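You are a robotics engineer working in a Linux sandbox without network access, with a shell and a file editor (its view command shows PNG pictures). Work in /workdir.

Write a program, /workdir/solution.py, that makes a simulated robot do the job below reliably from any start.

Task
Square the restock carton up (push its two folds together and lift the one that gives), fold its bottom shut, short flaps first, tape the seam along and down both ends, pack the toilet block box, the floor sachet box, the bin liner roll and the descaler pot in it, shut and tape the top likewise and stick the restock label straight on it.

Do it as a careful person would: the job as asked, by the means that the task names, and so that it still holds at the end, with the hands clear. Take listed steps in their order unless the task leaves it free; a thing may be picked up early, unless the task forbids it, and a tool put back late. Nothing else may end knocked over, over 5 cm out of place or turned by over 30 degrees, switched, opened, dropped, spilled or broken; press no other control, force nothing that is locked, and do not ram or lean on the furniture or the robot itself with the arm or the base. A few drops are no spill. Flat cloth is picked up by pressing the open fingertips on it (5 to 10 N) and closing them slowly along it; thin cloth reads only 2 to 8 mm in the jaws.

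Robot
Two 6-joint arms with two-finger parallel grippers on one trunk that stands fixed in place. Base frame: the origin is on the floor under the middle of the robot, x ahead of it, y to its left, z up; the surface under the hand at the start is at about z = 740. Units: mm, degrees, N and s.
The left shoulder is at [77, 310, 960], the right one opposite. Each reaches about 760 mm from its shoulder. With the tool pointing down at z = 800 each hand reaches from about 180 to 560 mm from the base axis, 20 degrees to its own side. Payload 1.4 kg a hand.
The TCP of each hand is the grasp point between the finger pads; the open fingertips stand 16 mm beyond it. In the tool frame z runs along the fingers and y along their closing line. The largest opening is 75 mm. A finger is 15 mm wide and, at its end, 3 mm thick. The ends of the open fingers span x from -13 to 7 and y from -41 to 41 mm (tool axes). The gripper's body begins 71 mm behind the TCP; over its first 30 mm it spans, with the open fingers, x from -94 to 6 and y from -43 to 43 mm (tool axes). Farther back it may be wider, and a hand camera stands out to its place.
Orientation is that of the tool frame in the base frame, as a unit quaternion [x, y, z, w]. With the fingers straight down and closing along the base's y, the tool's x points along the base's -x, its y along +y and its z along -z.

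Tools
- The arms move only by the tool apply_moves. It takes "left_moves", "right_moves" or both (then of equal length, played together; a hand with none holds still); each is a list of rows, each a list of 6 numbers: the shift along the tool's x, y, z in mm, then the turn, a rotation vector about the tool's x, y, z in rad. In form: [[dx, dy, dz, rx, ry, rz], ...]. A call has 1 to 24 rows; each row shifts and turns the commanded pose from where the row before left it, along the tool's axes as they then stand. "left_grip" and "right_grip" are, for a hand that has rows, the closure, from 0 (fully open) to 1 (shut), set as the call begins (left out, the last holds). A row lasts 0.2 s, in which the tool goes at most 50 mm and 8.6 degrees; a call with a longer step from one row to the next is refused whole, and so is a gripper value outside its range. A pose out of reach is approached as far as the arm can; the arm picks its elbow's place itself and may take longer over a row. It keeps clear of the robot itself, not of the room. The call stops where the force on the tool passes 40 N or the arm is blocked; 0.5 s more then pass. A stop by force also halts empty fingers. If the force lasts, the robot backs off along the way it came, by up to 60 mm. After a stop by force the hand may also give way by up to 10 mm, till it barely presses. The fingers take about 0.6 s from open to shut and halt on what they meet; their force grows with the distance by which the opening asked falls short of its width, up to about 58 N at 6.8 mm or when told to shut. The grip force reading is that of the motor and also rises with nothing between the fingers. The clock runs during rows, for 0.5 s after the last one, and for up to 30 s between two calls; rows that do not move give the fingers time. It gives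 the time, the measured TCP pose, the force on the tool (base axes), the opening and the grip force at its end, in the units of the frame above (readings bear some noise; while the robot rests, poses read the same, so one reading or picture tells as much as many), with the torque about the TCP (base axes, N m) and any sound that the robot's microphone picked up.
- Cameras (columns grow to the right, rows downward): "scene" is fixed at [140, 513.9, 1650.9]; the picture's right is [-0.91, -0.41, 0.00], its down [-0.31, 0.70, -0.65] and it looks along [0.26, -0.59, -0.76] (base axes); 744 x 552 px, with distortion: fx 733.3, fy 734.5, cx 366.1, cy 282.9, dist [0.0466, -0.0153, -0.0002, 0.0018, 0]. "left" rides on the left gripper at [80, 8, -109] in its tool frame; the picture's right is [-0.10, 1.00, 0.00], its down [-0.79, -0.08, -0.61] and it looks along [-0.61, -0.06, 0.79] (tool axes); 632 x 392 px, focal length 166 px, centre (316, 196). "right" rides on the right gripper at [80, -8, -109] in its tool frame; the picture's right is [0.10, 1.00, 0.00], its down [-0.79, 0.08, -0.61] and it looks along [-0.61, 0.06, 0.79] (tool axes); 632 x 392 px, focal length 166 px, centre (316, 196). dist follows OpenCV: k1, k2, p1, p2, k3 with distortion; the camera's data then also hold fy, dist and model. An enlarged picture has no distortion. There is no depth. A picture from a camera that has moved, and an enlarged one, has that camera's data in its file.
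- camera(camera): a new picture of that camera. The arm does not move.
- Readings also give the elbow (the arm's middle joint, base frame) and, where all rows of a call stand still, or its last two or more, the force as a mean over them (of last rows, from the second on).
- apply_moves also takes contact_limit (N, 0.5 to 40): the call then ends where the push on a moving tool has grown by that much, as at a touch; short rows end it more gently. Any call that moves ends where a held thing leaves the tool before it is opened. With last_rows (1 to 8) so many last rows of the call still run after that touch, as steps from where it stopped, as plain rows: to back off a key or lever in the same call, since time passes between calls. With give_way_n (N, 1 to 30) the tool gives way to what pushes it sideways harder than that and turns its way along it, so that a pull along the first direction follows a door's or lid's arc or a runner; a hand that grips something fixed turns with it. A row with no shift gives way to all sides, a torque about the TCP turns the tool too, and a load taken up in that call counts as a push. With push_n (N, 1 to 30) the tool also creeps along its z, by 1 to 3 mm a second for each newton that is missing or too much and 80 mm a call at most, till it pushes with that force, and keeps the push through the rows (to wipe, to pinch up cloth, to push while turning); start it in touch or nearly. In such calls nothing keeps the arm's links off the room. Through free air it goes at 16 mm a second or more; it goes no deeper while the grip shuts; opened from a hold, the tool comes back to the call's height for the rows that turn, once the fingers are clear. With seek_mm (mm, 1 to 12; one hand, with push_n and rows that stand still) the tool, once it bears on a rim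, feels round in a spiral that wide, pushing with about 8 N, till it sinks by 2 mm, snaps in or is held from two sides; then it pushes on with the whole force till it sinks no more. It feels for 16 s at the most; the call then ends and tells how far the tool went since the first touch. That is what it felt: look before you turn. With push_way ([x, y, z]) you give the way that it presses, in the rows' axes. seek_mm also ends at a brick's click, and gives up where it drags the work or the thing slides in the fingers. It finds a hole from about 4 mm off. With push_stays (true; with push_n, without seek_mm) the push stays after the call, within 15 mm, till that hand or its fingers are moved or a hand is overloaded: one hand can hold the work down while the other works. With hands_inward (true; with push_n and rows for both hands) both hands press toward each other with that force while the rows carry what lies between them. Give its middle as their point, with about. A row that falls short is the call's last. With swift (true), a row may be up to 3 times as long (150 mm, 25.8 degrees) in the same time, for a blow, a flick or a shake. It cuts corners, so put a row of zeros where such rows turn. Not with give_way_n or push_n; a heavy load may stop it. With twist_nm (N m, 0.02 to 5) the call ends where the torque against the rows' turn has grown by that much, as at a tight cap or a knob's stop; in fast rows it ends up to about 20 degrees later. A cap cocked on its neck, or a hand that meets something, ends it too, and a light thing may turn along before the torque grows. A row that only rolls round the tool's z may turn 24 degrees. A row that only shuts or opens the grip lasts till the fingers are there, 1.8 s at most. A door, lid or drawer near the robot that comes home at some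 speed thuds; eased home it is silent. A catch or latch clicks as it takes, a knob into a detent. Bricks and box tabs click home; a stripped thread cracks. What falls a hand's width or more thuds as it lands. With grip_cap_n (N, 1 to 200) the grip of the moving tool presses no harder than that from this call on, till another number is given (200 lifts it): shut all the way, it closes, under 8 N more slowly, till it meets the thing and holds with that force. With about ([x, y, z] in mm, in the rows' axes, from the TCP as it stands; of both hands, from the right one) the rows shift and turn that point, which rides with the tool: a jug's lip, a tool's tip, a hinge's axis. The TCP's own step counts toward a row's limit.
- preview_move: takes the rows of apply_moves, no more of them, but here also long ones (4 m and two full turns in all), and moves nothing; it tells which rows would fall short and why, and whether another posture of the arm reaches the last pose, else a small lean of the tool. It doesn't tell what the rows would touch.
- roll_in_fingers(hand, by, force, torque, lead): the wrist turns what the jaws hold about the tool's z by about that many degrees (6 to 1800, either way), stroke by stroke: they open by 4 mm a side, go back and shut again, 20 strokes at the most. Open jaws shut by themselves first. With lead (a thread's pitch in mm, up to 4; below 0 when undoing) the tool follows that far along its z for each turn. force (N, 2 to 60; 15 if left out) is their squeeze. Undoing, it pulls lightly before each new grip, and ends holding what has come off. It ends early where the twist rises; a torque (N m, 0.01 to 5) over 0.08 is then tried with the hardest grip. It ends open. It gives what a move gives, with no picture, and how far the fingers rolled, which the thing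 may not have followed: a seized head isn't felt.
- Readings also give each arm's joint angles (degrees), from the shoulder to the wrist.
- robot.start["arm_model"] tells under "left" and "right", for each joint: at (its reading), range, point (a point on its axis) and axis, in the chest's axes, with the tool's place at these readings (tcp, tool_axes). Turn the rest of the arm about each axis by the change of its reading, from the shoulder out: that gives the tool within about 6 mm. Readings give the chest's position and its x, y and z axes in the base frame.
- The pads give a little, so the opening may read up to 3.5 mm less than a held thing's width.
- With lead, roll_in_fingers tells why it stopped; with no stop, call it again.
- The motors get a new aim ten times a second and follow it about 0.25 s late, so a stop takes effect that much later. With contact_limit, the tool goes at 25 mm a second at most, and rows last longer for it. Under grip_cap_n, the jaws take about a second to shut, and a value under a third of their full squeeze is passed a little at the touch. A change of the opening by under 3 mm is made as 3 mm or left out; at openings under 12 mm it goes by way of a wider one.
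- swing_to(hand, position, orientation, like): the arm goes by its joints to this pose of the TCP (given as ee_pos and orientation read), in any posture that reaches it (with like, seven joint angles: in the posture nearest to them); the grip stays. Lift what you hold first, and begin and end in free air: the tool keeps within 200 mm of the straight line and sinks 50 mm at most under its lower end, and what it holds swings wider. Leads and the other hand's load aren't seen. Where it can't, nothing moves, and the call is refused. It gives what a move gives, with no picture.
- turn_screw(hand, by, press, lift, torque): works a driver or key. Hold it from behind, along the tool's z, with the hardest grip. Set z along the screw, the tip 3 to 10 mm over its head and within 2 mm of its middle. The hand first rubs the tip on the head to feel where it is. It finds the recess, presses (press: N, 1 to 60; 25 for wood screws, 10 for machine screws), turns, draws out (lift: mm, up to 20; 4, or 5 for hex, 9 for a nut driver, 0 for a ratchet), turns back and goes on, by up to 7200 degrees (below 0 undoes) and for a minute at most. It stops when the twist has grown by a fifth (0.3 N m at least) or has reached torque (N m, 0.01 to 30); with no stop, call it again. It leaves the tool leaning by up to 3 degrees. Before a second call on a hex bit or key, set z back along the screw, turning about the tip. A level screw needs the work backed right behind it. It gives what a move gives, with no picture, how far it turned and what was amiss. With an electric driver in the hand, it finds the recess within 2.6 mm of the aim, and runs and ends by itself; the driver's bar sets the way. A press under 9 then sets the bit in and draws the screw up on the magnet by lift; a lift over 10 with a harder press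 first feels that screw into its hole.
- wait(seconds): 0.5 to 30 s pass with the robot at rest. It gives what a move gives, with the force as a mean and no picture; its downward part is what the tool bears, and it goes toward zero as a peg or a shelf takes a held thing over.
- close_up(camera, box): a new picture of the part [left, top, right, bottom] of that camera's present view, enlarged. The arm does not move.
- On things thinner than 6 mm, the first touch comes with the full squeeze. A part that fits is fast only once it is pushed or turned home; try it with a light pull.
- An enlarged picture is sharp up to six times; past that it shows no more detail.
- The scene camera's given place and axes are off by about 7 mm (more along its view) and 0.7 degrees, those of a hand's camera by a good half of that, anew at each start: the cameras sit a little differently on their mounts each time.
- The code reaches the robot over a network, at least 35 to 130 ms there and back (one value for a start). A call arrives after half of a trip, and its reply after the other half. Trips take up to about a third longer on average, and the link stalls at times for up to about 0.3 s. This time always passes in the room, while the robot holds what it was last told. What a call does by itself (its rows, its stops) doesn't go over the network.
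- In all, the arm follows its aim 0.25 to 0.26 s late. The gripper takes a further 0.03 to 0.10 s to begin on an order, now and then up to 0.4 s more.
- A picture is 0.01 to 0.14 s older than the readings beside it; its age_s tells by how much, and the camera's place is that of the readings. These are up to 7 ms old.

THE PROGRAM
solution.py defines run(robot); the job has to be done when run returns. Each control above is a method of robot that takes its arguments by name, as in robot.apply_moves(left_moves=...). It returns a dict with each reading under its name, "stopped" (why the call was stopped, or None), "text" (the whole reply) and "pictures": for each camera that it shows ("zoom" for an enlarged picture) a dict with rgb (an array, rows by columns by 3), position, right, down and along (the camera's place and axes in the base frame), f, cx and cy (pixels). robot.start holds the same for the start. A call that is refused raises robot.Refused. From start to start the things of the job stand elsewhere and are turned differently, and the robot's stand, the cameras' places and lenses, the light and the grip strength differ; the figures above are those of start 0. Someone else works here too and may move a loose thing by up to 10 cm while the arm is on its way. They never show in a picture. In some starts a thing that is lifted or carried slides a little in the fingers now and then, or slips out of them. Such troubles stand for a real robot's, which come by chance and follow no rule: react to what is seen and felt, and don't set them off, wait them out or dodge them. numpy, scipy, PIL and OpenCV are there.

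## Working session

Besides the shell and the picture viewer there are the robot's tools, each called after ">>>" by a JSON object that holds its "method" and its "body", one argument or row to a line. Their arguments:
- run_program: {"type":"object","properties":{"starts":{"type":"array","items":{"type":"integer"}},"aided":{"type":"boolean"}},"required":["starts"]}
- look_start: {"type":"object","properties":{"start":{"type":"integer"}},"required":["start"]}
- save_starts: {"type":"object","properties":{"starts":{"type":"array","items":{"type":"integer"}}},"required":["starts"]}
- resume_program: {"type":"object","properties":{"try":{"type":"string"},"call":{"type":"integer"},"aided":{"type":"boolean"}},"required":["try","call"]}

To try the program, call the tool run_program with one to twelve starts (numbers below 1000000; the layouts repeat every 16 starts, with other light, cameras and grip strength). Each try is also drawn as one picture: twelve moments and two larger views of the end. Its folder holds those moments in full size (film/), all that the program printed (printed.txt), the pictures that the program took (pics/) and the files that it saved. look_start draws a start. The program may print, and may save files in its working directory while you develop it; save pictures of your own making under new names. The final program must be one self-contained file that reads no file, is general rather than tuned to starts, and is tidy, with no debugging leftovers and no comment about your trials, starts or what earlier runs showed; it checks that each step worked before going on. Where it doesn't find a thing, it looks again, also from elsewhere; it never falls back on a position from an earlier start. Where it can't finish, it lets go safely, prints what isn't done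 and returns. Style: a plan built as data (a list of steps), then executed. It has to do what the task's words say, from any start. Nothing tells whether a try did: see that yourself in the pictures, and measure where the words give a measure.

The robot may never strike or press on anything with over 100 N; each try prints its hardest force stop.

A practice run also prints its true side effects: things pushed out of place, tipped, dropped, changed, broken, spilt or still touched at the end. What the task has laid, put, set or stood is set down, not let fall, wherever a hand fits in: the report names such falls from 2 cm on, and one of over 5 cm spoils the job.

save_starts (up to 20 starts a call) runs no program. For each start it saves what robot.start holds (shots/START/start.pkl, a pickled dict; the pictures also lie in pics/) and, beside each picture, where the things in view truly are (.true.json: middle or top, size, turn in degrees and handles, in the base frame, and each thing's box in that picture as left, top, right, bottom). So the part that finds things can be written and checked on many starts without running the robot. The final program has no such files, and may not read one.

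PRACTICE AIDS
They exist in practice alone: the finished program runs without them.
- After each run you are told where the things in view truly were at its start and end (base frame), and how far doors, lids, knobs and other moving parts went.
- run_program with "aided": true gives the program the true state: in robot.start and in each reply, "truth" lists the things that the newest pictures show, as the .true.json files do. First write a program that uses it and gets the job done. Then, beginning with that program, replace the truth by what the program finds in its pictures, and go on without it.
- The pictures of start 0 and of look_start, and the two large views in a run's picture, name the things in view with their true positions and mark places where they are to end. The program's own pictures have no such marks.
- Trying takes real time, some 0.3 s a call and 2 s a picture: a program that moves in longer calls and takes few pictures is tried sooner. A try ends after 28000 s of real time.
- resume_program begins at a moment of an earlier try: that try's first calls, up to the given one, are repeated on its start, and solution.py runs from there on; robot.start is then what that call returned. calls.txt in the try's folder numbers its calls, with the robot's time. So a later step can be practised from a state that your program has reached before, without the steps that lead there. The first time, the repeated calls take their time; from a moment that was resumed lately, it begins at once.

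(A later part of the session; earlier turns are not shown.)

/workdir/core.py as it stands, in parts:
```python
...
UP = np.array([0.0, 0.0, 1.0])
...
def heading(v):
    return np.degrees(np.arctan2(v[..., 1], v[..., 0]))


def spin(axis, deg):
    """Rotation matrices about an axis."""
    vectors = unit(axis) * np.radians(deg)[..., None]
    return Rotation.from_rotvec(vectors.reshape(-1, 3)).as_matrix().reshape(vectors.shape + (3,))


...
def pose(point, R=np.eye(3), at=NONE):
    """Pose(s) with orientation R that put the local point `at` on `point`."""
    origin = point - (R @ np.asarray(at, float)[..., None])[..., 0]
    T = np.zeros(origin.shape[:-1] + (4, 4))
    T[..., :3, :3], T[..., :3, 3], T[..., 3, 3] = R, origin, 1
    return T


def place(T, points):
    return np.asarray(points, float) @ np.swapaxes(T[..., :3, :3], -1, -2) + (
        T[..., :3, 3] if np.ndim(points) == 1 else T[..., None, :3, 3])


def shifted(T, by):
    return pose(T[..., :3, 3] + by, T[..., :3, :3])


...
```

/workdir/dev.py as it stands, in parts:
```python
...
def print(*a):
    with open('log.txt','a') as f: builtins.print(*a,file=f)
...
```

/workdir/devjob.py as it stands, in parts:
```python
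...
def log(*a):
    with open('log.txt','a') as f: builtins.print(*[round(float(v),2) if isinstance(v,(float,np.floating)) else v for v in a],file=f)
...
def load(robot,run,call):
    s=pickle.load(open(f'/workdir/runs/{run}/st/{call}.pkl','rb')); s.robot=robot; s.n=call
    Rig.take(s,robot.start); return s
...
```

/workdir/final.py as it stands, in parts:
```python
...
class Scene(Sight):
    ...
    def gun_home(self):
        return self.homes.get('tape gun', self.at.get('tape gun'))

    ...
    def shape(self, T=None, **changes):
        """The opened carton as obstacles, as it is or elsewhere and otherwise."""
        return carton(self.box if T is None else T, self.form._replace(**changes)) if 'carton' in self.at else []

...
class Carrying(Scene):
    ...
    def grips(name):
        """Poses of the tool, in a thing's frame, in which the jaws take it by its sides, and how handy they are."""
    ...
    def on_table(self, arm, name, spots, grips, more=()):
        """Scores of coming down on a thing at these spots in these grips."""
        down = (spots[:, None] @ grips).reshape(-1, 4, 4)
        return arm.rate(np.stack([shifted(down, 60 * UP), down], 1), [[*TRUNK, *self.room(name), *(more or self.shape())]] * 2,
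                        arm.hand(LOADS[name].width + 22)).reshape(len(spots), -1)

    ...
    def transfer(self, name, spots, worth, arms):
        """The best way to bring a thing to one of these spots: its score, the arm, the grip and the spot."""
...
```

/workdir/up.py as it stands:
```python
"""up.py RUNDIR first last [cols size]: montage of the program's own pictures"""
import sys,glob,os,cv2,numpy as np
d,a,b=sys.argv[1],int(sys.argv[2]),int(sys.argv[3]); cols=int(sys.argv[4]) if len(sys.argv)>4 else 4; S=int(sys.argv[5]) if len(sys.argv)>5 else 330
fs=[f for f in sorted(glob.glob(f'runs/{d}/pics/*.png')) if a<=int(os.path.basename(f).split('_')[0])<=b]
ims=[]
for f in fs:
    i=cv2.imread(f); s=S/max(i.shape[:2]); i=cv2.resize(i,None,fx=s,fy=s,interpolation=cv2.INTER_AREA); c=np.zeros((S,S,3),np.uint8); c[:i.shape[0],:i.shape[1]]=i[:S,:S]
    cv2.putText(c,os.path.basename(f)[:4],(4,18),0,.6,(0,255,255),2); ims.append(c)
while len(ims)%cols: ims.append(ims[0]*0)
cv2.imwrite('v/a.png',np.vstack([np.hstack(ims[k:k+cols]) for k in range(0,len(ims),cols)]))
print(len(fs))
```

View /workdir/v/a.png

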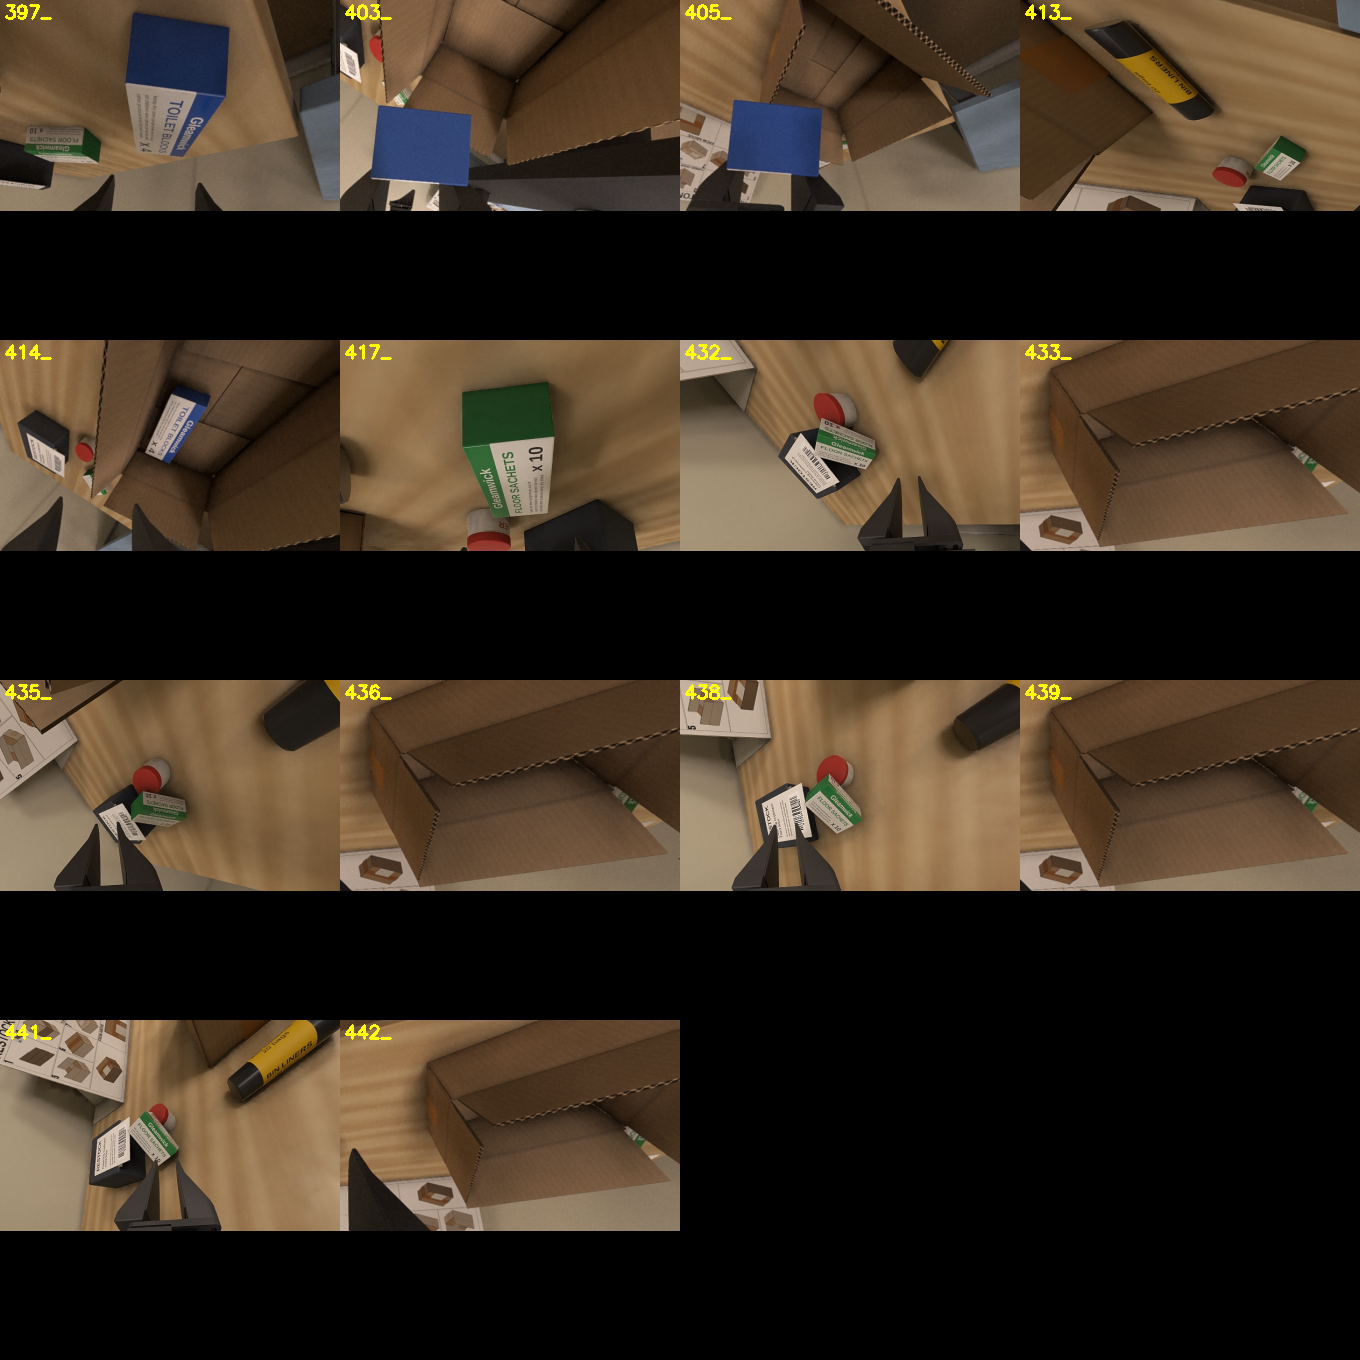

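```bash
cd /workdir && grep -n "    def " job.py | tr '\n' ' '; echo; awk '/def turn_over/,/def flap_point/' job.py | head -90; awk '/def flap_point/,/def spread/' job.py
```

```text
10:    def beside(path, point, way): 17:    def clamp(self, tracks, ways, force, width=0): 36:    def unclamp(self, tracks): 40:    def sliding(self, name, goal, grips, steep): 55:    def move_carton(self, goal): 64:    def dragging(self, goal): 76:    def move_flat(self, goal, tracks): 91:    def squaring(self, flat): 109:    def squarable(self, flat): 112:    def choose_station(self): 118:    def flat_move(self): 137:    def clear_goods(self, flats, hands=()): 153:    def make_room(self): 173:    def square_up(self): 187:        def to(arm, point): 190:        def arc(angles, lower=0): 194:        def squeeze(force, track): 258:    def stand_up(self, height, turn): 308:    def turn_over(self): 345:    def flap_point(self, k, angles, radii, along, out=5): 350:    def taping_pose(self): 353:    def bears(self, arm, what): 359:    def pinch_track(self, k, angles, others, boxes=None): 371:    def astride(arm, points, ways, gape, room): 378:    def by_edge(self, angles, room): 388:    def at_flaps(self, planners, shapes, gape): 406:    def spread(self): 432:    def fold_short(self): 465:    def bend_near(self): 506:    def shut_near(self): 531:    def bend_far(self): 549:    def shutting(self, others): 557:    def shut_far(self): 571:    def gun_seat(self): 585:    def follow_gun(self, first): 595:    def take_gun(self): 610:    def roll(self, frame, path, hold, cant=0): 622:    def aside(self, grip=TAPING_GRIP): 635:    def hold_aside(self): 648:    def tape(self): 692:    def labelling(self, box): 705:    def present(self): 715:    def peel_label(self): 744:    def dabbing(self, arm, points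, others): 754:    def press(self, arm, T): 758:    def lift(self, arm): 761:    def lay_label(self): 786:    def smooth_label(self): 
    def turn_over(self):
        """Clamp the carton's end walls with the pads of two fingers, close to the near side so that its weight
        helps, give it a quarter turn and set it down on its side."""
        if not self.form.taped:
            return
        goal = self.facing(self.station + [30, 0], self.box[2, 3], TURNING)
        if self.astray(goal):
            self.move_carton(goal)
        start, form, axis = self.box @ pose(NONE, spin([1, 0, 0], 180)), Form(lower=SHUT), np.array([0, -56, 9])
        roll, height, part = np.transpose([(0, 127, 0)] * 3 + [(6, 160, 0.1), (22, 194, 0.2), (45, 210, 0.2), (68, 202, 0.2),
                                                              (84, 174, 0.2)] + [(90, 141, 1)] * 3)
        spots = place(start, axis) + part[:, None] * (goal[:3, 3] - place(start, axis))
        path = pose(np.c_[spots[:, :2], TABLE + height], spin(start[:3, 0], roll) @ start[:3, :3], axis)
        tracks, ways = {}, {}
        for arm in self.arms:
            points, ways[arm] = self.beside(path, axis + [arm.side * (LONG / 2 + 2), 0, 0], [-arm.side, 0, 0])
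            facing = STANCES[:, :, 1] @ ways[arm][0]
            most, k = grid([48, 56], np.flatnonzero(np.abs(facing) > 0.62))
            turns = spin(start[:3, 0], np.minimum(roll, most[:, None])) @ STANCES[k, None]
            pads = TIP - np.outer(np.sign(facing[k]), [0, 37, 0])
            clear = pose(points - 14 * ways[arm], turns, pads[:, None])
            track = self.best(arm, clear, [carton(T, form) for T in path], arm.hand(74), 'turn the carton', most / 100)
            tracks[arm] = shifted(track, 14 * ways[arm])
            self.note(ways[arm][0] @ track[0, :3, :3], np.degrees(np.linalg.norm(step(track[0], track[-1])[3:])))
        edge = np.array([0, WIDE / 2 + 2, -TOP])
        self.maybe = [(path[-1], form), (path[-1] @ pose(edge, spin([1, 0, 0], 90), edge), form)]
        self.clamp(tracks, ways, 10, 74)
        self.maybe[0], self.box, self.form = (self.box, self.form), path[-1], form
        self.watch('set down')
        self.look('carton', 50, 15)
        if self.form.taped:
            raise Failed('the carton has not turned')


class Closing(Opening):
    """Folding and taping the upper end of the carton."""

    def flap_point(self, k, angles, radii, along, out=5):
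    def flap_point(self, k, angles, radii, along, out=5):
        """Points just outside (or inside) an upper flap at these angles, and the ways in which a finger presses there."""
        frames = self.box @ flap_frame(k, angles) @ pose(np.stack(np.broadcast_arrays(out, along, radii), -1))
        return frames[:, :3, 3], -np.sign(out) * frames[:, :3, 0]

    def taping_pose(self):
        return self.facing(np.array([max(self.station[0], STATION[0]), self.station[1]]), self.box[2, 3], TAPING)

    def bears(self, arm, what):
        """Check that a hand which presses on the flaps has come down to the carton's top, and no farther."""
        self.note('bears', arm.name, place(np.linalg.inv(self.box), arm.tip) - TOP * UP)
        if not -22 < arm.tip[2] - self.box[2, 3] - TOP < 22:
            raise Failed(f'{what} not lie flat')

    def pinch_track(self, k, angles, others, boxes=None):
        """Poses in which the left hand holds the end of a long flap at these angles; first and last stand back."""
        side, boxes = 1 if k == 2 else -1, np.array([self.box] * len(angles)) if boxes is None else boxes
        skew, flip = grid(np.arange(30, 91, 5), [1, -1])
        jaws = pose([0, -100 * side, 64], spin([side, 0, 0], skew) @ axes(-UP, flip[:, None] * [0, 1, 0]))
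        tracks = boxes @ flap_frame(k, np.array(angles)) @ jaws[:, None]
        tracks[:, [0, -1]] = tracks[:, [0, -1]] @ pose(-50 * UP)
        shapes = [self.shape(T, upper=(90, 90, *self.form.upper[2:])) for T in boxes]
        shapes = [shape[:3 * k + 1] + shape[3 * k + 2:] + more for shape, more in zip(shapes, others)]
        return self.best(self.left, tracks, shapes, self.left.hand(24, 20), 'hold a long flap')

    @staticmethod
    def astride(arm, points, ways, gape, room):
        """The track in which a hand comes with open jaws over a flap, and the pad of one finger, which does not
        slip as its back would, follows the points on the flap's face; and its score."""
        facing = STANCES[:, :, 1] @ ways[0]
        liking = 6 * (ways @ STANCES[:, :, 2].T).clip(None, 0.2) + 3 * np.abs(facing) - 1e5 * (np.abs(facing) < 0.6)
        return arm.stroke(points, room, arm.hand(gape, 30), liking, TIP - np.outer(np.sign(facing), [0, gape / 2, 0]))

    def by_edge(self, angles, room):
        """The track in which the left hand holds the near flap by its edge at these angles, standing back at first; and its score."""
        along, skew, flip = grid([-45, -22, 0, 22], np.arange(-20, 61, 10), [1, -1])
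        jaws = pose(np.c_[0 * along, along, 0 * along + 63], spin([1, 0, 0], skew) @ axes(-UP, np.outer(flip, [0, 1, 0])))
        tracks = self.box @ flap_frame(2, angles) @ jaws[:, None]
        tracks[:, 0] = tracks[:, 0] @ pose(-58 * UP)
        scores = self.left.rate(tracks, room, self.left.hand(50))
        k = np.argmax(np.where(scores > 0, scores.clip(None, 1.2) - np.abs(along) / 120 - np.abs(skew) / 300, scores - 9))
        return tracks[k], scores[k]

    def at_flaps(self, planners, shapes, gape):
        """Plan the tracks of both hands clear of each other, given a planner for each, and bring the hands to where they begin."""
        plans = []
        for order in (self.arms, self.arms[::-1]):
            others, tracks, scores = [block(self.box, (300, 300, 2000), [-160 * order[0].side, 0, 0])] * len(shapes[order[0]]), {}, []
            for arm in order:
                tracks[arm], score = planners[arm]([[*TRUNK, *self.room(), *shape, other] for shape, other in zip(shapes[arm], others)])
                others = [arm.body(T, gape, 40) for T in tracks[arm]]
                scores.append(score)
            plans.append((min(scores), tracks))
        score, tracks = max(plans, key=lambda plan: plan[0])
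        self.note('astride', 'both', 'score', score, *[tracks[arm][-1, :3, 2] for arm in self.arms])
        if score < -0.4:
            raise Failed('the hands cannot reach the flaps')
        self.gather([tracks[arm][0] for arm in self.arms], (gape, gape))
        moved = self.confirm('carton')
        return {arm: moved @ tracks[arm] for arm in self.arms}

    def spread(self):
```

```bash
cd /workdir && awk '/^class Model/,/^class Sight/' sight.py | head -130; sed -n 112,175p carton.py
```

```text
class Model:
    """What a thing looks like, in its own frame: lines that show as edges, coloured points, and blocks that hide."""

    def __init__(self, lines, paint, blocks=()):
        self.radius = np.linalg.norm(np.concatenate(lines)[:, :2], axis=1).max()
        self.edges, self.ways = map(np.concatenate, zip(*[dotted(line, self.radius / 9) for line in lines]))
        self.spots = np.concatenate([points for _, points in paint])
        self.colours = np.concatenate([[list(COLOURS).index(colour)] * len(points) for colour, points in paint])
        self.blocks = blocks

    def in_sight(self, points, view, T, others):
        eye = view.T[:3, 3]
        return np.flatnonzero(~hidden(place(np.linalg.inv(T), eye), points, self.blocks) & ~hidden(eye, place(T, points), others))

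    def agreement(self, poses, views, blur, others, most):
        """For each pose, the shares of the colours and of the edges that the views bear out. Each view may have its own poses."""
        sums, random = np.zeros((2, 2, poses.shape[-3])), np.random.default_rng(0)
        for view, own in zip(views, np.broadcast_to(poses, (len(views), *poses.shape[-3:]))):
            middle = own[len(own) // 2]
            ray = view.T[:3, 3] - middle[:3, 3]
            scale = view.f / np.linalg.norm(ray)
            for kind, points in enumerate((self.spots, self.edges)):
                picks = random.permutation(self.in_sight(points, view, middle, others))[:most]
                if not len(picks):
                    continue
                where = view.pixels(points[picks], own)
                known = sample(view.open, where)
                if kind:
                    match = alignment(sample(view.grain(blur * scale), where), view.pixels(points[picks] + self.ways[picks], own) - where)
                else:
                    match = sample(view.colours, where) == self.colours[picks]
                counts = np.array([(match * known).sum(1), 0.8 * known.sum(1) + 0.2 * len(picks) / len(views)])
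                sums[kind] += min(scale, 1.5) * max(unit(ray)[2], 0.2) * counts / len(picks)
        return 0.8 * sums[:, 0] / sums[:, 1].clip(1e-6)

    def moved(self, T, x, y, turn):
        """Poses off T in the table's plane; the turn is counted in mm at the rim."""
        return pose(T[:3, 3] + np.c_[x, y, 0 * x], spin(UP, np.degrees(turn / self.radius)) @ T[:3, :3])

    def polish(self, views, T, others):
        """Draw the lines onto the nearest edges, allowing each camera to be a little off. Returns the pose and its shares."""
        x, trials = np.zeros(3 + 6 * len(views)), np.r_[np.zeros((1, 9)), np.eye(9) * 0.2]
        doubt, across = np.r_[[20.0] * 3, np.ones(6 * len(views))], np.linspace(-2.5, 2.5, 31)[:, None]
        picks = [self.in_sight(self.edges, view, T, others) for view in views]
        for mm in np.geomspace(4, 0.8, 14):
            normal, pull, seen = np.diag(doubt ** -2), -x / doubt ** 2, []
            for k, view in enumerate(views):
                own = np.r_[0:3, 3 + 6 * k:9 + 6 * k]
                near, points = x[own] + trials, self.edges[picks[k]]
                poses = view.T @ motion(near[:, 3:] * SLACK) @ np.linalg.inv(view.T) @ self.moved(T, *near[:, :3].T)
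                seen.append(poses[:1])
                if not len(points):
                    continue
                where = view.pixels(points, poses)
                ways = unit(view.pixels(points + self.ways[picks[k]], poses[0]) - where[0] + 1e-4)
                side = ways[:, ::-1] * [1, -1] * (0.8 + mm * view.f / np.linalg.norm(place(T, points) - view.T[:3, 3], axis=1))[:, None]
                probes = np.float32(where[0] + across[..., None] * side)
                votes = alignment(sample(view.edges, probes), ways).clip(0) ** 2 * sample(view.open, probes) * np.exp(-across ** 2 / 2)
                weights = 0.3 * votes.sum(0) / (votes.sum(0) + 0.5)
                slopes = ((where[1:] - where[0]) * side).sum(-1) / (side ** 2).sum(-1) / 0.2
                normal[np.ix_(own, own)] += slopes * weights @ slopes.T
                pull[own] += slopes * weights @ ((votes * across).sum(0) / (votes.sum(0) + 1e-6))
            x += np.linalg.solve(normal, pull)
        return self.moved(T, *x[:3, None])[0], self.agreement(np.array(seen), views, 0.6, others, 400)[:, 0]

    def fit(self, views, guess, reach, swing, others=()):
        """The pose within `reach` mm and `swing` degrees of the guess that best fits the views, its shares and its merit."""
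        def search(T, mm, counts, most):
            poses = self.moved(T, *grid(*[np.arange(-n, n + 1) * mm for n in counts]))
            parts = [poses[k::len(poses) // 8000 + 1] for k in range(len(poses) // 8000 + 1)]
            poses, shares = np.concatenate(parts), np.concatenate([self.agreement(part, views, 0.55 * mm, others, most).T for part in parts])
            ranks = np.argsort(-merit(poses, shares))[:4000]
            return poses[ranks], shares[ranks]

        def merit(poses, shares):
            taken = clearance(poses[..., None, :3, 3], 0, others) < 0
            return shares.sum(-1) - taken - 0.02 * (((poses[..., :2, 3] - guess[:2, 3]) / reach) ** 2).sum(-1)

        first = np.clip(self.radius / 5, 8, 16)
        counts = np.ceil(np.r_[np.broadcast_to(reach, 2), np.radians(swing) * self.radius] / first)
        poses, found = search(guess, first, counts, 24 if counts[:2].prod() > 100 else 80)[0], []
        while len(poses) and len(found) < 7:
            near, shares = poses, None
            poses = poses[np.abs(place(poses, self.edges[::9]) - place(poses[0], self.edges[::9])).max((1, 2)) > 1.6 * first]
            for mm in np.geomspace(first / 2, 0.4 if len(views) > 8 else 2, 5 if len(views) > 8 else 3):
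                near, shares = search(near[0], mm, (2, 2, 2 if swing else 0), 300)
            found.append((near[0], shares[0]) if len(views) > 8 else self.polish(views, near[0], others))
        return max([(T, shares, merit(T, shares)) for T, shares in found], key=lambda fit: fit[2])


class Sight(Rig):


class Load(NamedTuple):
    balls: np.ndarray   # spheres that fill it
    width: float        # between the jaws
    squeeze: float
    weight: float
    middle: np.ndarray


def balls(length, width, height):
    x, y = grid(np.linspace(-1, 1, 4) * (length - height) / 2, np.array([-1, 1]) * (width - height) / 2)
    return np.c_[x, y, 0 * x, 0 * x + height / 2]


LOADS = {'tape gun': Load(GUN, 22, 200, 4.2, GUN_MIDDLE),
         **{name: Load(balls(*good.size), good.size[1], 25, 1.0, NONE) for name, good in GOODS.items()}}


def packet(good):
    """A printed box with a coloured stripe along one side of its top."""
    (x, y, z), colour = np.array(good.size) / 2, good.colour
    sides = np.array([[(a, b, z), (a, b, -z)] for a in (-x, x) for b in (-y, y)])
    return Model([rectangle(-x, x, -y, y, z), rectangle(-x, x, y - 15, y, z), rectangle(-x, x, -y, y, -z), *sides],
                 [(colour, filled(rectangle(-x, x, y - 15, y, z))), ('white', filled(rectangle(-x, x, -y, y - 15, z)))],
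                 [block(np.eye(4), good.size)])


def slanted(outline):
    return outline @ spin([1, 0, 0], 54).T


FOLD_A, FOLD_B, FOLD_C = 120.0, -120.0, -290.0      # along the flat carton: left fold, hinge under it, right fold
LABEL, FEEDER = rectangle(-45.5, 45.5, -57, 57, 0), rectangle(-59, 59, -33, 85, -1)
LEAFLET = slanted(rectangle(-210, 210, -164, 164, 0))
MODELS = {
    'toilet block box': packet(GOODS['toilet block box']),
    'floor sachet box': packet(GOODS['floor sachet box']),
    'bin liner roll': Model([rectangle(-59, 59, -22, 22, 0), *[np.array([(x, -14, 13), (x, 0, 18), (x, 14, 13)]) for x in (-30, 30)]],
                            [('yellow', filled(rectangle(-30, 30, -18, 18, 10))),
                             *[('dark', filled(rectangle(x, x + 28, -18, 18, 10))[::2]) for x in (-60, 32)]]),
    'descaler pot': Model([circle(0, 0, 26, 20.5)], [('red', filled(circle(0, 0, 26, 20.5))), ('red', filled(circle(0, 0, 26, 17)))]),
    'label': Model([LABEL, FEEDER[1:]], [('white', filled(LABEL)), ('dark', dotted(FEEDER[1:] * 0.92, 16)[0])]),
    'tape gun': Model([circle(-105, 59, 54, 24), circle(-105, 59, 37, 26), rectangle(-295, -175, 22.5, 44.5, 16), circle(0, 0, 12, 27)],
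                      [('red', filled(circle(-105, 59, 37, 26))), ('orange', circle(-105, 59, 46, 24)),
                       ('red', filled(rectangle(-295, -175, 22.5, 44.5, 16))), ('dark', circle(0, 0, 6, 27)[::3])]),
    'flat carton': Model([rectangle(FOLD_C, -53, -136, 136, 10), rectangle(-47, FOLD_A, -131.5, 131.5, 8)],
                         [('card', filled(rectangle(FOLD_C, FOLD_A, -134, 134, 8))),
                          ('table', dotted(rectangle(FOLD_C - 18, FOLD_A + 18, -152, 152, 0), 70)[0])]),
    'stuck label': Model([LABEL], [('white', filled(LABEL))]),
    'table': Model([rectangle(-325, 325, -600, 600, 0)], [('table', dotted(rectangle(-300, 300, -570, 570, 0), 90)[0])]),
    'leaflet': Model([LEAFLET], [('white', dotted(LEAFLET * 0.95, 50)[0]), ('table', dotted(LEAFLET[:2] - [0, 25, 0], 50)[0])])}

SOLIDS = {  # size, centre and slant of the blocks that fill each thing
    **{name: [(good.size, NONE, 0)] for name, good in GOODS.items()},
    'label': [((120, 118, 75), (0, 26, -38.5), 0), ((91, 26, 1), (0, -45, -1), 0)],
    'tape gun': [((104, 66, 50), (-105, 59, -4), 0), ((66, 104, 50), (-105, 59, -4), 0),
                 ((125, 24, 44), (-235, 33.5, -7), 0), ((64, 40, 54), (-20, 8, -2), 0)],
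    'flat carton': [((410, 270, 9), (-85, 0, 2), 0)],
    'leaflet': [((424, 332, 60), (0, 0, -31), 54)],
    'table': [((100, 3000, 2000), (385, 0, 0), 0)]}
SEARCH = {  # where a thing is sought at first: middle, heading, and how far off each may be
    'table': ((580, -260, TABLE), -15, (160, 200), 40),
    'leaflet': ((680, -300, TABLE + 132.6), -100, (240, 280), 50),
```

```bash
cd /workdir && ls runs/078_start105/pics | grep png | tail -32 | tr '\n' ' '; awk '$2>1157 && $2<1196' runs/078_start105/calls.txt | tr '\n' ';'; python3 - <<'E'
import json,glob,cv2,numpy as np
for f in glob.glob('/workdir/shots/9/pics/*.true.json'):
    t=json.load(open(f))
    for o in (t if isinstance(t,list) else t.get('things',t)):
        if isinstance(o,dict) and ('gun' in o.get('name','') or 'leaf' in o.get('name','')): print(f[-20:],o)
a=[cv2.imread(sorted(glob.glob('/workdir/runs/078_start105/film/*.png'))[k]) for k in (0,3,4,8,11)]
print(a[0].shape)
cv2.imwrite('v/a.png',np.hstack([cv2.resize(i[40:300,330:700],None,fx=1,fy=1) for i in a[:1]+a[3:]]))
E
```

```text
438_zoom.png 443_zoom.png 445_zoom.png 453_zoom.png 458_zoom.png 465_zoom.png 474_zoom.png 475_zoom.png 479_zoom.png 480_zoom.png 486_zoom.png 487_zoom.png 505_zoom.png 506_zoom.png 513_zoom.png 514_zoom.png 532_zoom.png 533_zoom.png 536_zoom.png 539_zoom.png 543_zoom.png 547_zoom.png 559_zoom.png 572_zoom.png 582_zoom.png 585_zoom.png 598_zoom.png 600_zoom.png 610_zoom.png 621_zoom.png 631_zoom.png 641_zoom.png 527 1158.4 s apply_moves;528 1158.5 s close_up;529 1164.4 s apply_moves;530 1167.8 s apply_moves;531 1167.8 s close_up;532 1170.0 s apply_moves;533 1171.5 s apply_moves;534 1173.9 s apply_moves;535 1175.9 s wait;536 1176.9 s apply_moves;537 1178.2 s apply_moves;538 1179.0 s apply_moves;539 1179.7 s swing_to;540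 1180.9 s apply_moves;541 1181.7 s swing_to;542 1186.3 s apply_moves;543 1188.3 s apply_moves;544 1188.4 s close_up;545 1193.2 s apply_moves;546 1193.3 s close_up;547 1195.9 s wait;(400, 640, 3)
```

View /workdir/v/a.png

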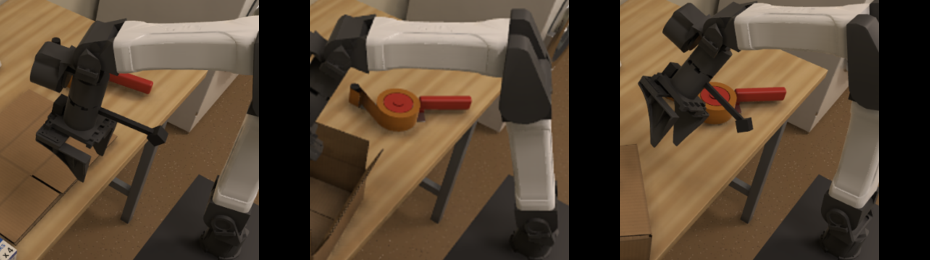

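```bash
cd /workdir && awk '/^class View/,/^def /' sight.py | head -50; cat runs/078_start105/pics/598_zoom.json | head -c 900; echo; ls runs/*_start89/st runs/*_start9/st 2>/dev/null | head -50 | tr '\n' ' '; sed -n 1,20p devjob.py | cut -c1-220; grep -n "def load" -A 14 devjob.py | cut -c1-200; grep -n "def gun_grip" -A 8 carton.py; python3 up.py 078_start105 582 641 4 340
```

```text
class View:
    """A picture from a hand's camera. It follows the arm's calibration."""

    def __init__(self, picture, arm, arms):
        self.arm, self.read, self.rgb, self.f = arm, arm.read, picture['rgb'], picture['f']
        self.middle = np.array([picture['cx'], picture['cy']]) - 0.5
        given = pose(np.array(picture['position']), axes(picture['along'], picture['right']))
        self.mount = np.linalg.inv(arm.tool(arm.read, true=False)) @ given
        self.open = self.past(arms)

    @property
    def T(self):
        return self.arm.tool(self.read + self.arm.offset) @ self.arm.lens @ self.mount

    def past(self, arms):
        """Mask of the pixels that no part of the robot covers."""
        height, width = self.rgb.shape[:2]
        rays = unit(self.rays(np.dstack(np.meshgrid(np.arange(2, width, 4), np.arange(2, height, 4)))))
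        robot = np.zeros(rays.shape[:2], bool)
        for arm in arms:
            centres, radii = arm.spheres(arm.q, arm.hand())
            robot |= covered(rays, place(np.linalg.inv(self.T), centres), radii + (4 if arm is self.arm else 20))
        robot = ndimage.binary_dilation(robot, iterations=2)
        return cv2.resize(np.uint8(~robot), (width, height), interpolation=cv2.INTER_NEAREST)

    def rays(self, pixels):
        return np.concatenate([(pixels - self.middle) / self.f, np.ones_like(pixels[..., :1])], -1)

    def pixels(self, points, frame=np.eye(4)):
        """Where points, given in one frame or in each of many, show in the picture."""
        lens = np.array([[self.f, 0, self.middle[0]], [0, self.f, self.middle[1]], [0, 0, 1]])
        P = np.float32(lens @ np.linalg.inv(self.T)[:3] @ frame)
        rays = np.float32(points) @ np.swapaxes(P[..., :3], -1, -2) + P[..., None, :, 3]
        return (rays[..., :2] / rays[..., 2:].clip(1e-3)).clip(-999, 9999)

    @cached_property
    def colours(self):
        """For each pixel, the number of the likeliest colour."""
        tint = tints(cv2.GaussianBlur(self.rgb, (3, 3), 0.7)) - np.float32(self.arm.tint)
        odd = [(((tint - c[:3]) / c[3:]) ** 2).sum(-1) for c in np.float32(list(COLOURS.values()))]
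        return np.uint8(np.argmin(odd + [np.full_like(odd[0], 14)], axis=0))

    @cached_property
    def edges(self):
        """For each pixel, the cosine and sine of twice the angle across an edge, scaled by how marked that is."""
        logs = cv2.GaussianBlur(np.log(self.rgb + np.float32(12)), (0, 0), 0.6)
        x, y = (cv2.Sobel(logs, -1, *way, scale=0.125) for way in ((1, 0), (0, 1)))
        strength = (x * x + y * y).sum(-1, keepdims=True)
        around = cv2.GaussianBlur(strength, (0, 0), 1.5)[..., None]
        return np.dstack([(x * x - y * y).sum(-1), (2 * x * y).sum(-1)]) / (0.4 * strength + around + 0.0015)
{"position": [308.2, -393.5, 1032.8], "right": [0.348, 0.9048, 0.2454], "down": [0.2881, -0.3523, 0.8905], "along": [0.8922, -0.2392, -0.3832], "f": 287.5, "cx": 548.1, "cy": 331.3, "age_s": 0.038}
runs/054_start9/st: 48.pkl 59.pkl  runs/057_start9/st: 0.pkl 12.pkl 22.pkl 28.pkl 35.pkl 6.pkl  runs/058_start9/st: 0.pkl 10.pkl 11.pkl 13.pkl 14.pkl 16.pkl 17.pkl 19.pkl 20.pkl 22.pkl 23.pkl 7.pkl 8.pkl  runs/059_start9/st: 0.pkl 10.pkl 11.pkl 13.pkl 15.pkl 17.pkl 19.pkl 21.pkl 23.pkl 34.pkl 40.pkl 47.pkl 54.pkl 60.pkl 67.pkl 73.pkl 75.pkl 8.pkl  runs/061_start9/st: 0.pkl 102.pkl import sys,pickle,builtins,traceback,os,resource,time
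from job import *
START=time.time()
np.set_printoptions(precision=1,suppress=True,linewidth=200)
def log(*a):
    with open('log.txt','a') as f: builtins.print(*[round(float(v),2) if isinstance(v,(float,np.floating)) else v for v in a],file=f)
import job as _j,scene as _s
_j.print=_s.print=lambda *a:log('PRINT',*a)
OFF0={'left':np.array([-.65,.2,.6,1.85,-2.05,-4.75]),'right':np.array([.1,.05,-.45,-4.85,.35,-1.6])}
BASE0={'left':np.array([10.3,-1,3.2]),'right':np.array([-20.5,1.9,1.])}
PIV={'left top':(120,0,46.5),'right top':(-120,0,46.5),'back top':(0,85,51),'front top':(0,-85,51),'left bottom':(120,0,-46.5),'right bottom':(-120,0,-46.5),'back bottom':(0,85,-51),'front bottom':(0,-85,-51)}
def kabsch(A,B):
    A,B=np.array(A,float),np.array(B,float); R=Rotation.align_vectors(B-B.mean(0),A-A.mean(0))[0].as_matrix(); return pose(B.mean(0),R,A.mean(0))
class Enough(BaseException): pass
class Dev(Job):
    n=0; t=0; truth={}; last=None; shown=()
    def __getstate__(s): return {k:v for k,v in s.__dict__.items() if k not in('robot','last')}
    def note(s,*a): log('  ',*a)
    def trouble(s,e):
86:def load(robot,run,call):
87-    s=pickle.load(open(f'/workdir/runs/{run}/st/{call}.pkl','rb')); s.robot=robot; s.n=call
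88-    Rig.take(s,robot.start); return s
89-def fresh(robot,cache=True):
90-    s=Dev(robot); s.started=True; s.cache=cache
91-    s.scene={k:np.array(v) if isinstance(v,list) else v for k,v in robot.start['pictures']['scene'].items() if k!='rgb'}
92-    return s
93-def stock(s):
94-    f='/workdir/sv/c%s.pkl'%os.getcwd().split('start')[-1]
95-    if s.cache and os.path.exists(f):
96-        cal,s.at=pickle.load(open(f,'rb'))
97-        for a,c in zip(s.arms,cal): a.offset,a.base,a.lens,a.tint,a.eye,a.focal=c; s.rest(a)
98-    else:
99-        t=time.process_time(); Job.take_stock(s); log('stock',s.t,'cpu',time.process_time()-t)
100-        pickle.dump(([(a.offset,a.base,a.lens,a.tint,a.eye,a.focal) for a in s.arms],s.at),open(f,'wb'))
81:def gun_grip(along, lean, flip):
82-    """The tool on the handle, in the gun's frame (x to the roller, y to the roll's side); flip 1 has the camera ahead."""
83-    return pose([along, HANDLE[1], 0], axes([sin(lean), 0, -cos(lean)], [flip, 0, 0]))
84-
85-
86-TAPING_GRIP = gun_grip(-195, 12, 1)
87-
88-
89-def slipped(slips):
8
```

View /workdir/v/a.png

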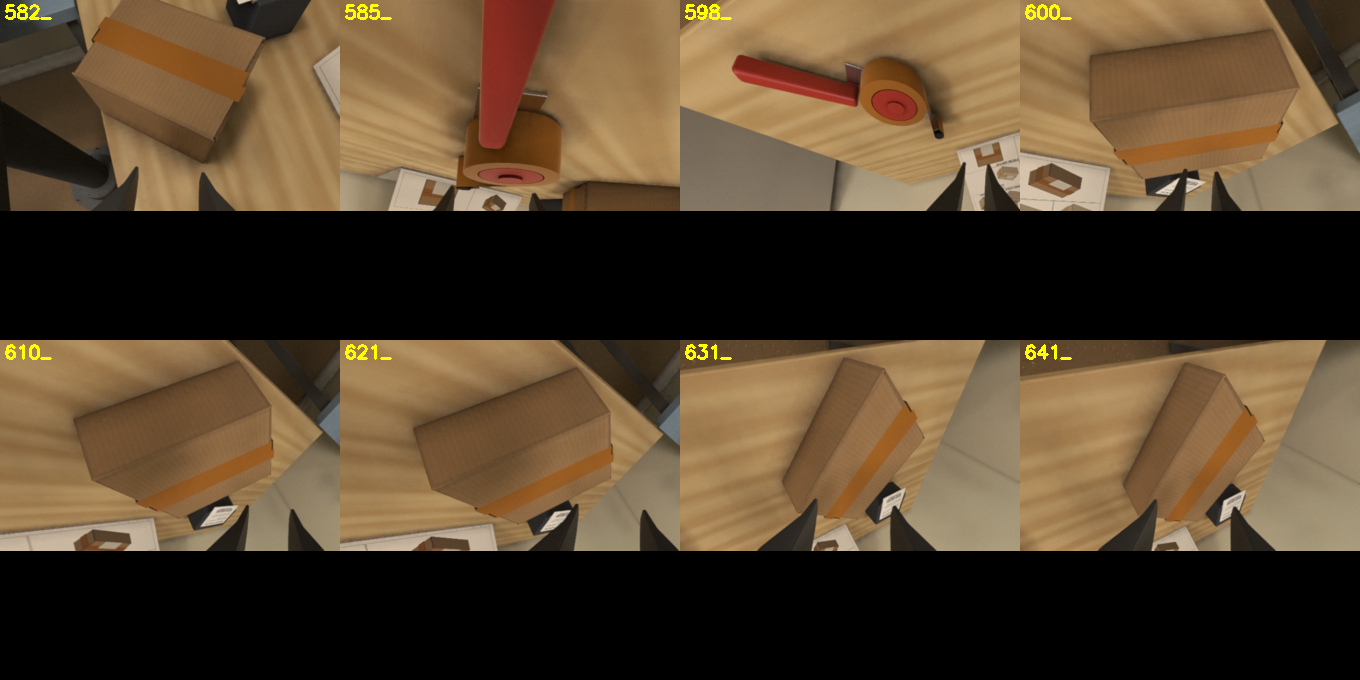

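```bash
cd /workdir && grep "#####" runs/076_start89/log.txt | tail -7 | cut -c1-80; cat > t2.py <<'E'
from devjob import *
import json,glob
c=json.load(open('runs/078_start105/pics/598_zoom.json')); im=cv2.imread('runs/078_start105/pics/598_zoom.png'); s=im.shape[1]/340
def ground(u,v,z):
    r=np.array(c['along'])+(u*s-c['cx'])/c['f']*np.array(c['right'])+(v*s-c['cy'])/c['f']*np.array(c['down']); p=np.array(c['position']); return p+r*(z-p[2])/r[2]
print('roll',ground(894-680,104,795),'handle end',ground(738-680,70,785),'roller',ground(939-680,134,796))
k=[int(l.split('call ')[1].split()[0]) for l in open('runs/076_start89/log.txt') if l.startswith('##### 27')][0]
j=pickle.load(open(f'runs/076_start89/st/{k}.pkl','rb')); n='tape gun'
for T in (j.at[n],j.gun_home): print(T[:3,3],heading(T[:3,0]),place(T,np.array([[-105,59,0],[-295,33,0]])))
T0=j.at[n]
g=j.grips(n)[0]
print('home',j.on_table(j.right,n,j.gun_home[None],g))
for dx,dy,t in [(0,0,0),(30,0,0),(60,0,0),(-30,0,0),(0,-30,0),(0,-60,0),(0,30,0),(0,0,15),(0,0,-15),(30,-30,10)]:
    j.at[n]=shifted(T0,np.array([dx,dy,0]))@pose(np.array([-200,33,0]),spin(UP,t),np.array([-200,33,0]))
    print(dx,dy,t,j.on_table(j.right,n,j.at[n][None],g)[0], round(j.transfer(n,j.gun_home[None],np.ones(1),[j.right])[0],2))
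E
python3 t2.py
```

```text
##### 26 tape the top t 1155.4 call 560 cpu 210 real 2871 MB 282 2088
##### 27 put the tape gun back t 1264.8 call 611 cpu 213 real 3256 MB 282 2088
##### 28 turn the carton for the label t 1296.8 call 628 cpu 215 real 3318 MB 28
##### 29 peel the label off t 1331.1 call 647 cpu 218 real 3388 MB 282 2269
##### 30 lay the label on the carton t 1362.7 call 663 cpu 219 real 3442 MB 282 
##### 31 press the label down t 1394.3 call 681 cpu 220 real 3555 MB 282 2299
##### 32 draw the hands clear t 1450.2 call 712 cpu 222 real 3670 MB 282 2461
roll [ 453.1 -531.1  795. ] handle end [ 336.5 -640.6  785. ] roller [ 556.7 -512.2  796. ]
[ 596.6 -510.8  769. ] 40.47176424422072 [[ 478.4 -534.1  769. ]
 [ 350.8 -677.2  769. ]]
[ 694.7 -696.9  769. ] 10.19734743596451 [[ 580.9 -657.4  769. ]
 [ 398.5 -716.6  769. ]]
home [[-1.  -1.  -1.  -1.  -1.  -1.  -1.  -1.  -1.  -1.  -1.   0.4]]
0 0 0 [ 1.1  1.   1.1  1.1  1.1  1.2  1.2  1.3  0.2  1.2 -0.8  1.1] 0.44
30 0 0 [ 0.4 -1.   0.5  0.   0.5  0.3  0.5  0.4  0.2  0.5 -0.8  0.5] 0.44
60 0 0 [-1. -1. -1. -1. -1. -1. -1. -1. -1. -1. -1. -1.] -1
-30 0 0 [ 1.1  1.2  1.1  1.2  1.1  1.2  1.2  1.3  0.2  1.3 -0.8  1.1] 0.44
0 -30 0 [ 0.1 -1.   0.  -1.  -1.   0.  -1.   0.  -1.  -1.  -1.  -1. ] -1
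0 -60 0 [-1. -1. -1. -1. -1. -1. -1. -1. -1. -1. -1. -1.] -1
0 30 0 [ 1.1  1.2  1.1  1.2  1.1  1.2  1.2  1.3  0.2  1.3 -0.8  1.4] 0.44
0 0 15 [-1.   0.7 -1.   0.5 -1.   0.2 -1.  -1.  -1.  -1.  -1.  -1. ] -1
0 0 -15 [ 0.5  1.2  0.6  1.2  0.7  1.2  0.8  1.3  0.2  1.3 -0.8  1.4] 0.44
30 -30 10 [-1. -1. -1. -1. -1. -1. -1. -1. -1. -1. -1. -1.] -1
```

```bash
cd /workdir && awk '/^class Rig/,0' core.py | sed -n 22,135p; grep -l "not in the jaws" runs/07[4-6]*/log.txt; for s in "106 720 775" "100 263 312" "100 811 866" "97 931 980"; do set -- $s; echo "== $1"; awk -v a=$2 -v b=$3 '$2>=a && $2<=b {printf "%s %s %s; ", $1,$2,substr($4,1,5)}' runs/078_start$1/calls.txt; echo; done
```

```text
        return self.right if arm is self.left else self.left

    @staticmethod
    def rest(arm):
        arm.aim, arm.sent, arm.lead, arm.push = arm.now, arm.tool(arm.read, true=False), np.zeros(6), NONE

    def realign(self, arm):
        """Make the robot's commanded pose the one that the arm is in, whatever a stop has made of it."""
        self.rest(arm)
        turn = Rotation.from_matrix(arm.sent[:3, :3]).as_quat()
        with suppress(self.robot.Refused):
            self.take(self.robot.swing_to(hand=arm.name, position=arm.sent[:3, 3].tolist(), orientation=turn.tolist(),
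                                          like=np.insert(arm.read, 2, 0).tolist()))

    def move(self, tracks, push=None, width=None, mm=32, deg=6, **options):
        """Lead the arms together through their poses, ramping to the given pushes (N)."""
        push, width, self.heard = push or {}, width or {}, ''
        tracks = {arm: np.r_[[arm.aim], np.reshape(track, (-1, 4, 4))] for arm, track in tracks.items()}
        legs = len(next(iter(tracks.values()))) - 1
        pushes = {arm: np.r_[[arm.push], push[arm]] if np.ndim(push.get(arm)) == 2
                  else np.linspace(arm.push, push.get(arm, arm.push), legs + 1) for arm in tracks}
        changes = np.max([np.abs(np.diff(np.c_[pushes[arm] / 2, arm.joints(track)[0] / deg / 1.5], axis=0)).max(1)
                          for arm, track in tracks.items()], 0)
        counts = [max(int(changes[k] + 0.5), *[pieces(*track[k:k + 2], mm, deg) for track in tracks.values()]) for k in range(legs)]
        plans = {arm: self.commands(arm, tracks[arm], pushes[arm], counts) for arm in tracks}
        rows = [{arm: plan[0] for arm, plan in plans.items()}]
        for k in range(1, sum(counts) + 1):
            n = max(pieces(plan[k - 1][0], plan[k][0], 48, 8.3) for plan in plans.values())
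            rows += [{arm: (between(plan[k - 1][0], plan[k][0], (i + 1) / n), *plan[k][1:])
                      for arm, plan in plans.items()} for i in range(n)]
        for first in range(0, len(rows) - 1, 24):
            part, call = rows[first:first + 25], dict(options)
            for arm in tracks:
                call[arm.name + '_moves'] = [step(a[arm][0], b[arm][0]).tolist() for a, b in zip(part, part[1:])]
                if arm in width:
                    call[arm.name + '_grip'] = 1 - width[arm] / 75
            reply = self.take(self.robot.apply_moves(**call))
            for arm in tracks:
                arm.sent, arm.aim, arm.lead, arm.push = part[-1][arm]
            self.heard += ' '.join(line for line in reply['text'].splitlines() if 'heard' in line)
            if reply['stopped'] or 'out of reach' in reply['text']:
                for arm in self.arms if reply['stopped'] else tracks:
                    (self.rest if reply['stopped'] else self.realign)(arm)
                raise Failed(f"the robot stopped: {reply['stopped'] or 'a pose was out of reach'}")

    @staticmethod
    def commands(arm, track, pushes, counts):
        """(pose to send, true aim, friction lead, push) for each row of a track."""
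        aims = [between(track[k], track[k + 1], (i + 1) / n) for k, n in enumerate(counts) for i in range(n)]
        forces = np.concatenate([np.linspace(pushes[k], pushes[k + 1], n + 1)[1:] for k, n in enumerate(counts)])
        qs = arm.joints(np.array([arm.aim] + aims))[0]
        reached = arm.tool(qs[1:].clip(LOW + arm.offset, HIGH + arm.offset))
        if np.linalg.norm((reached - aims)[:, :3, 3], axis=1).max() > 35:
            raise Failed(f'a pose is out of reach of the {arm.name} arm')
        plan = [(arm.sent, arm.aim, arm.lead, arm.push)]
        for aim, q, moved, force in zip(aims, qs[1:], np.diff(qs, axis=0), forces):
            lead = np.clip(plan[-1][2] + 2 * moved, -FRICTION, FRICTION)
            give = arm.flex(q, force, arm.point) + arm.flex(q, UP * arm.weight[0], arm.weight[1])
            order = np.clip(q - arm.offset + lead + give / max(arm.strain(q, give), 1), LOW + 0.3, HIGH - 0.3)
            plan.append((arm.tool(order, true=False), aim, lead, force))
        return plan

    def go(self, arm, track, push=None, width=None, **options):
        self.move({arm: track}, None if push is None else {arm: np.asarray(push, float)},
                  None if width is None else {arm: width}, **options)

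    def travel(self, arm, goal, obstacles, width=None):
        """Go to a pose through free air."""
        hand = np.r_[arm.hand(), arm.hand(width)] if width is not None else arm.hand()
        way = arm.route(goal, [*obstacles, *TRUNK, self.other(arm).body(berth=45)], hand)
        self.go(arm, way, push=NONE, width=width, mm=40, deg=7)
runs/074_start49/log.txt
runs/074_start61/log.txt
runs/075_start72/log.txt
runs/076_start88/log.txt
== 106
326 720.5 apply; 327 720.6 close; 328 726.5 apply; 329 732.3 apply; 330 734.1 apply; 331 737.7 apply; 332 737.7 close; 333 737.8 close; 334 740.5 apply; 335 741.4 apply; 336 743.5 wait; 337 744.7 apply; 338 746.0 apply; 339 747.0 apply; 340 747.8 swing; 341 750.2 apply; 342 751.0 swing; 343 757.0 apply; 344 762.4 apply; 345 763.3 apply; 346 768.1 apply; 347 770.9 apply; 348 770.9 close; 
== 100
124 263.4 apply; 125 269.2 apply; 126 270.6 apply; 127 275.9 apply; 128 276.9 apply; 129 276.9 close; 130 277.1 close; 131 281.5 apply; 132 282.7 apply; 133 284.8 wait; 134 286.1 apply; 135 287.4 apply; 136 288.7 apply; 137 289.5 swing; 138 291.5 apply; 139 292.3 swing; 140 293.3 apply; 141 299.0 apply; 142 304.5 apply; 143 306.8 apply; 144 310.2 apply; 145 310.3 close; 
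== 100
353 816.7 apply; 354 822.9 apply; 355 825.0 apply; 356 829.2 apply; 357 829.3 close; 358 829.4 close; 359 831.9 apply; 360 833.1 apply; 361 835.2 wait; 362 836.5 apply; 363 837.8 apply; 364 838.9 apply; 365 839.7 swing; 366 842.0 apply; 367 842.8 swing; 368 848.8 apply; 369 854.2 apply; 370 856.6 apply; 371 861.6 apply; 372 864.3 apply; 373 865.3 apply; 374 865.4 close; 
== 97
405 938.1 apply; 406 939.3 apply; 407 944.9 apply; 408 946.7 apply; 409 946.8 close; 410 947.0 close; 411 949.6 apply; 412 951.3 apply; 413 953.4 wait; 414 954.7 apply; 415 956.1 apply; 416 958.8 apply; 417 959.6 swing; 418 961.7 apply; 419 962.6 swing; 420 968.6 apply; 421 970.7 apply; 422 975.6 apply; 423 978.7 apply; 424 978.8 close; 
```

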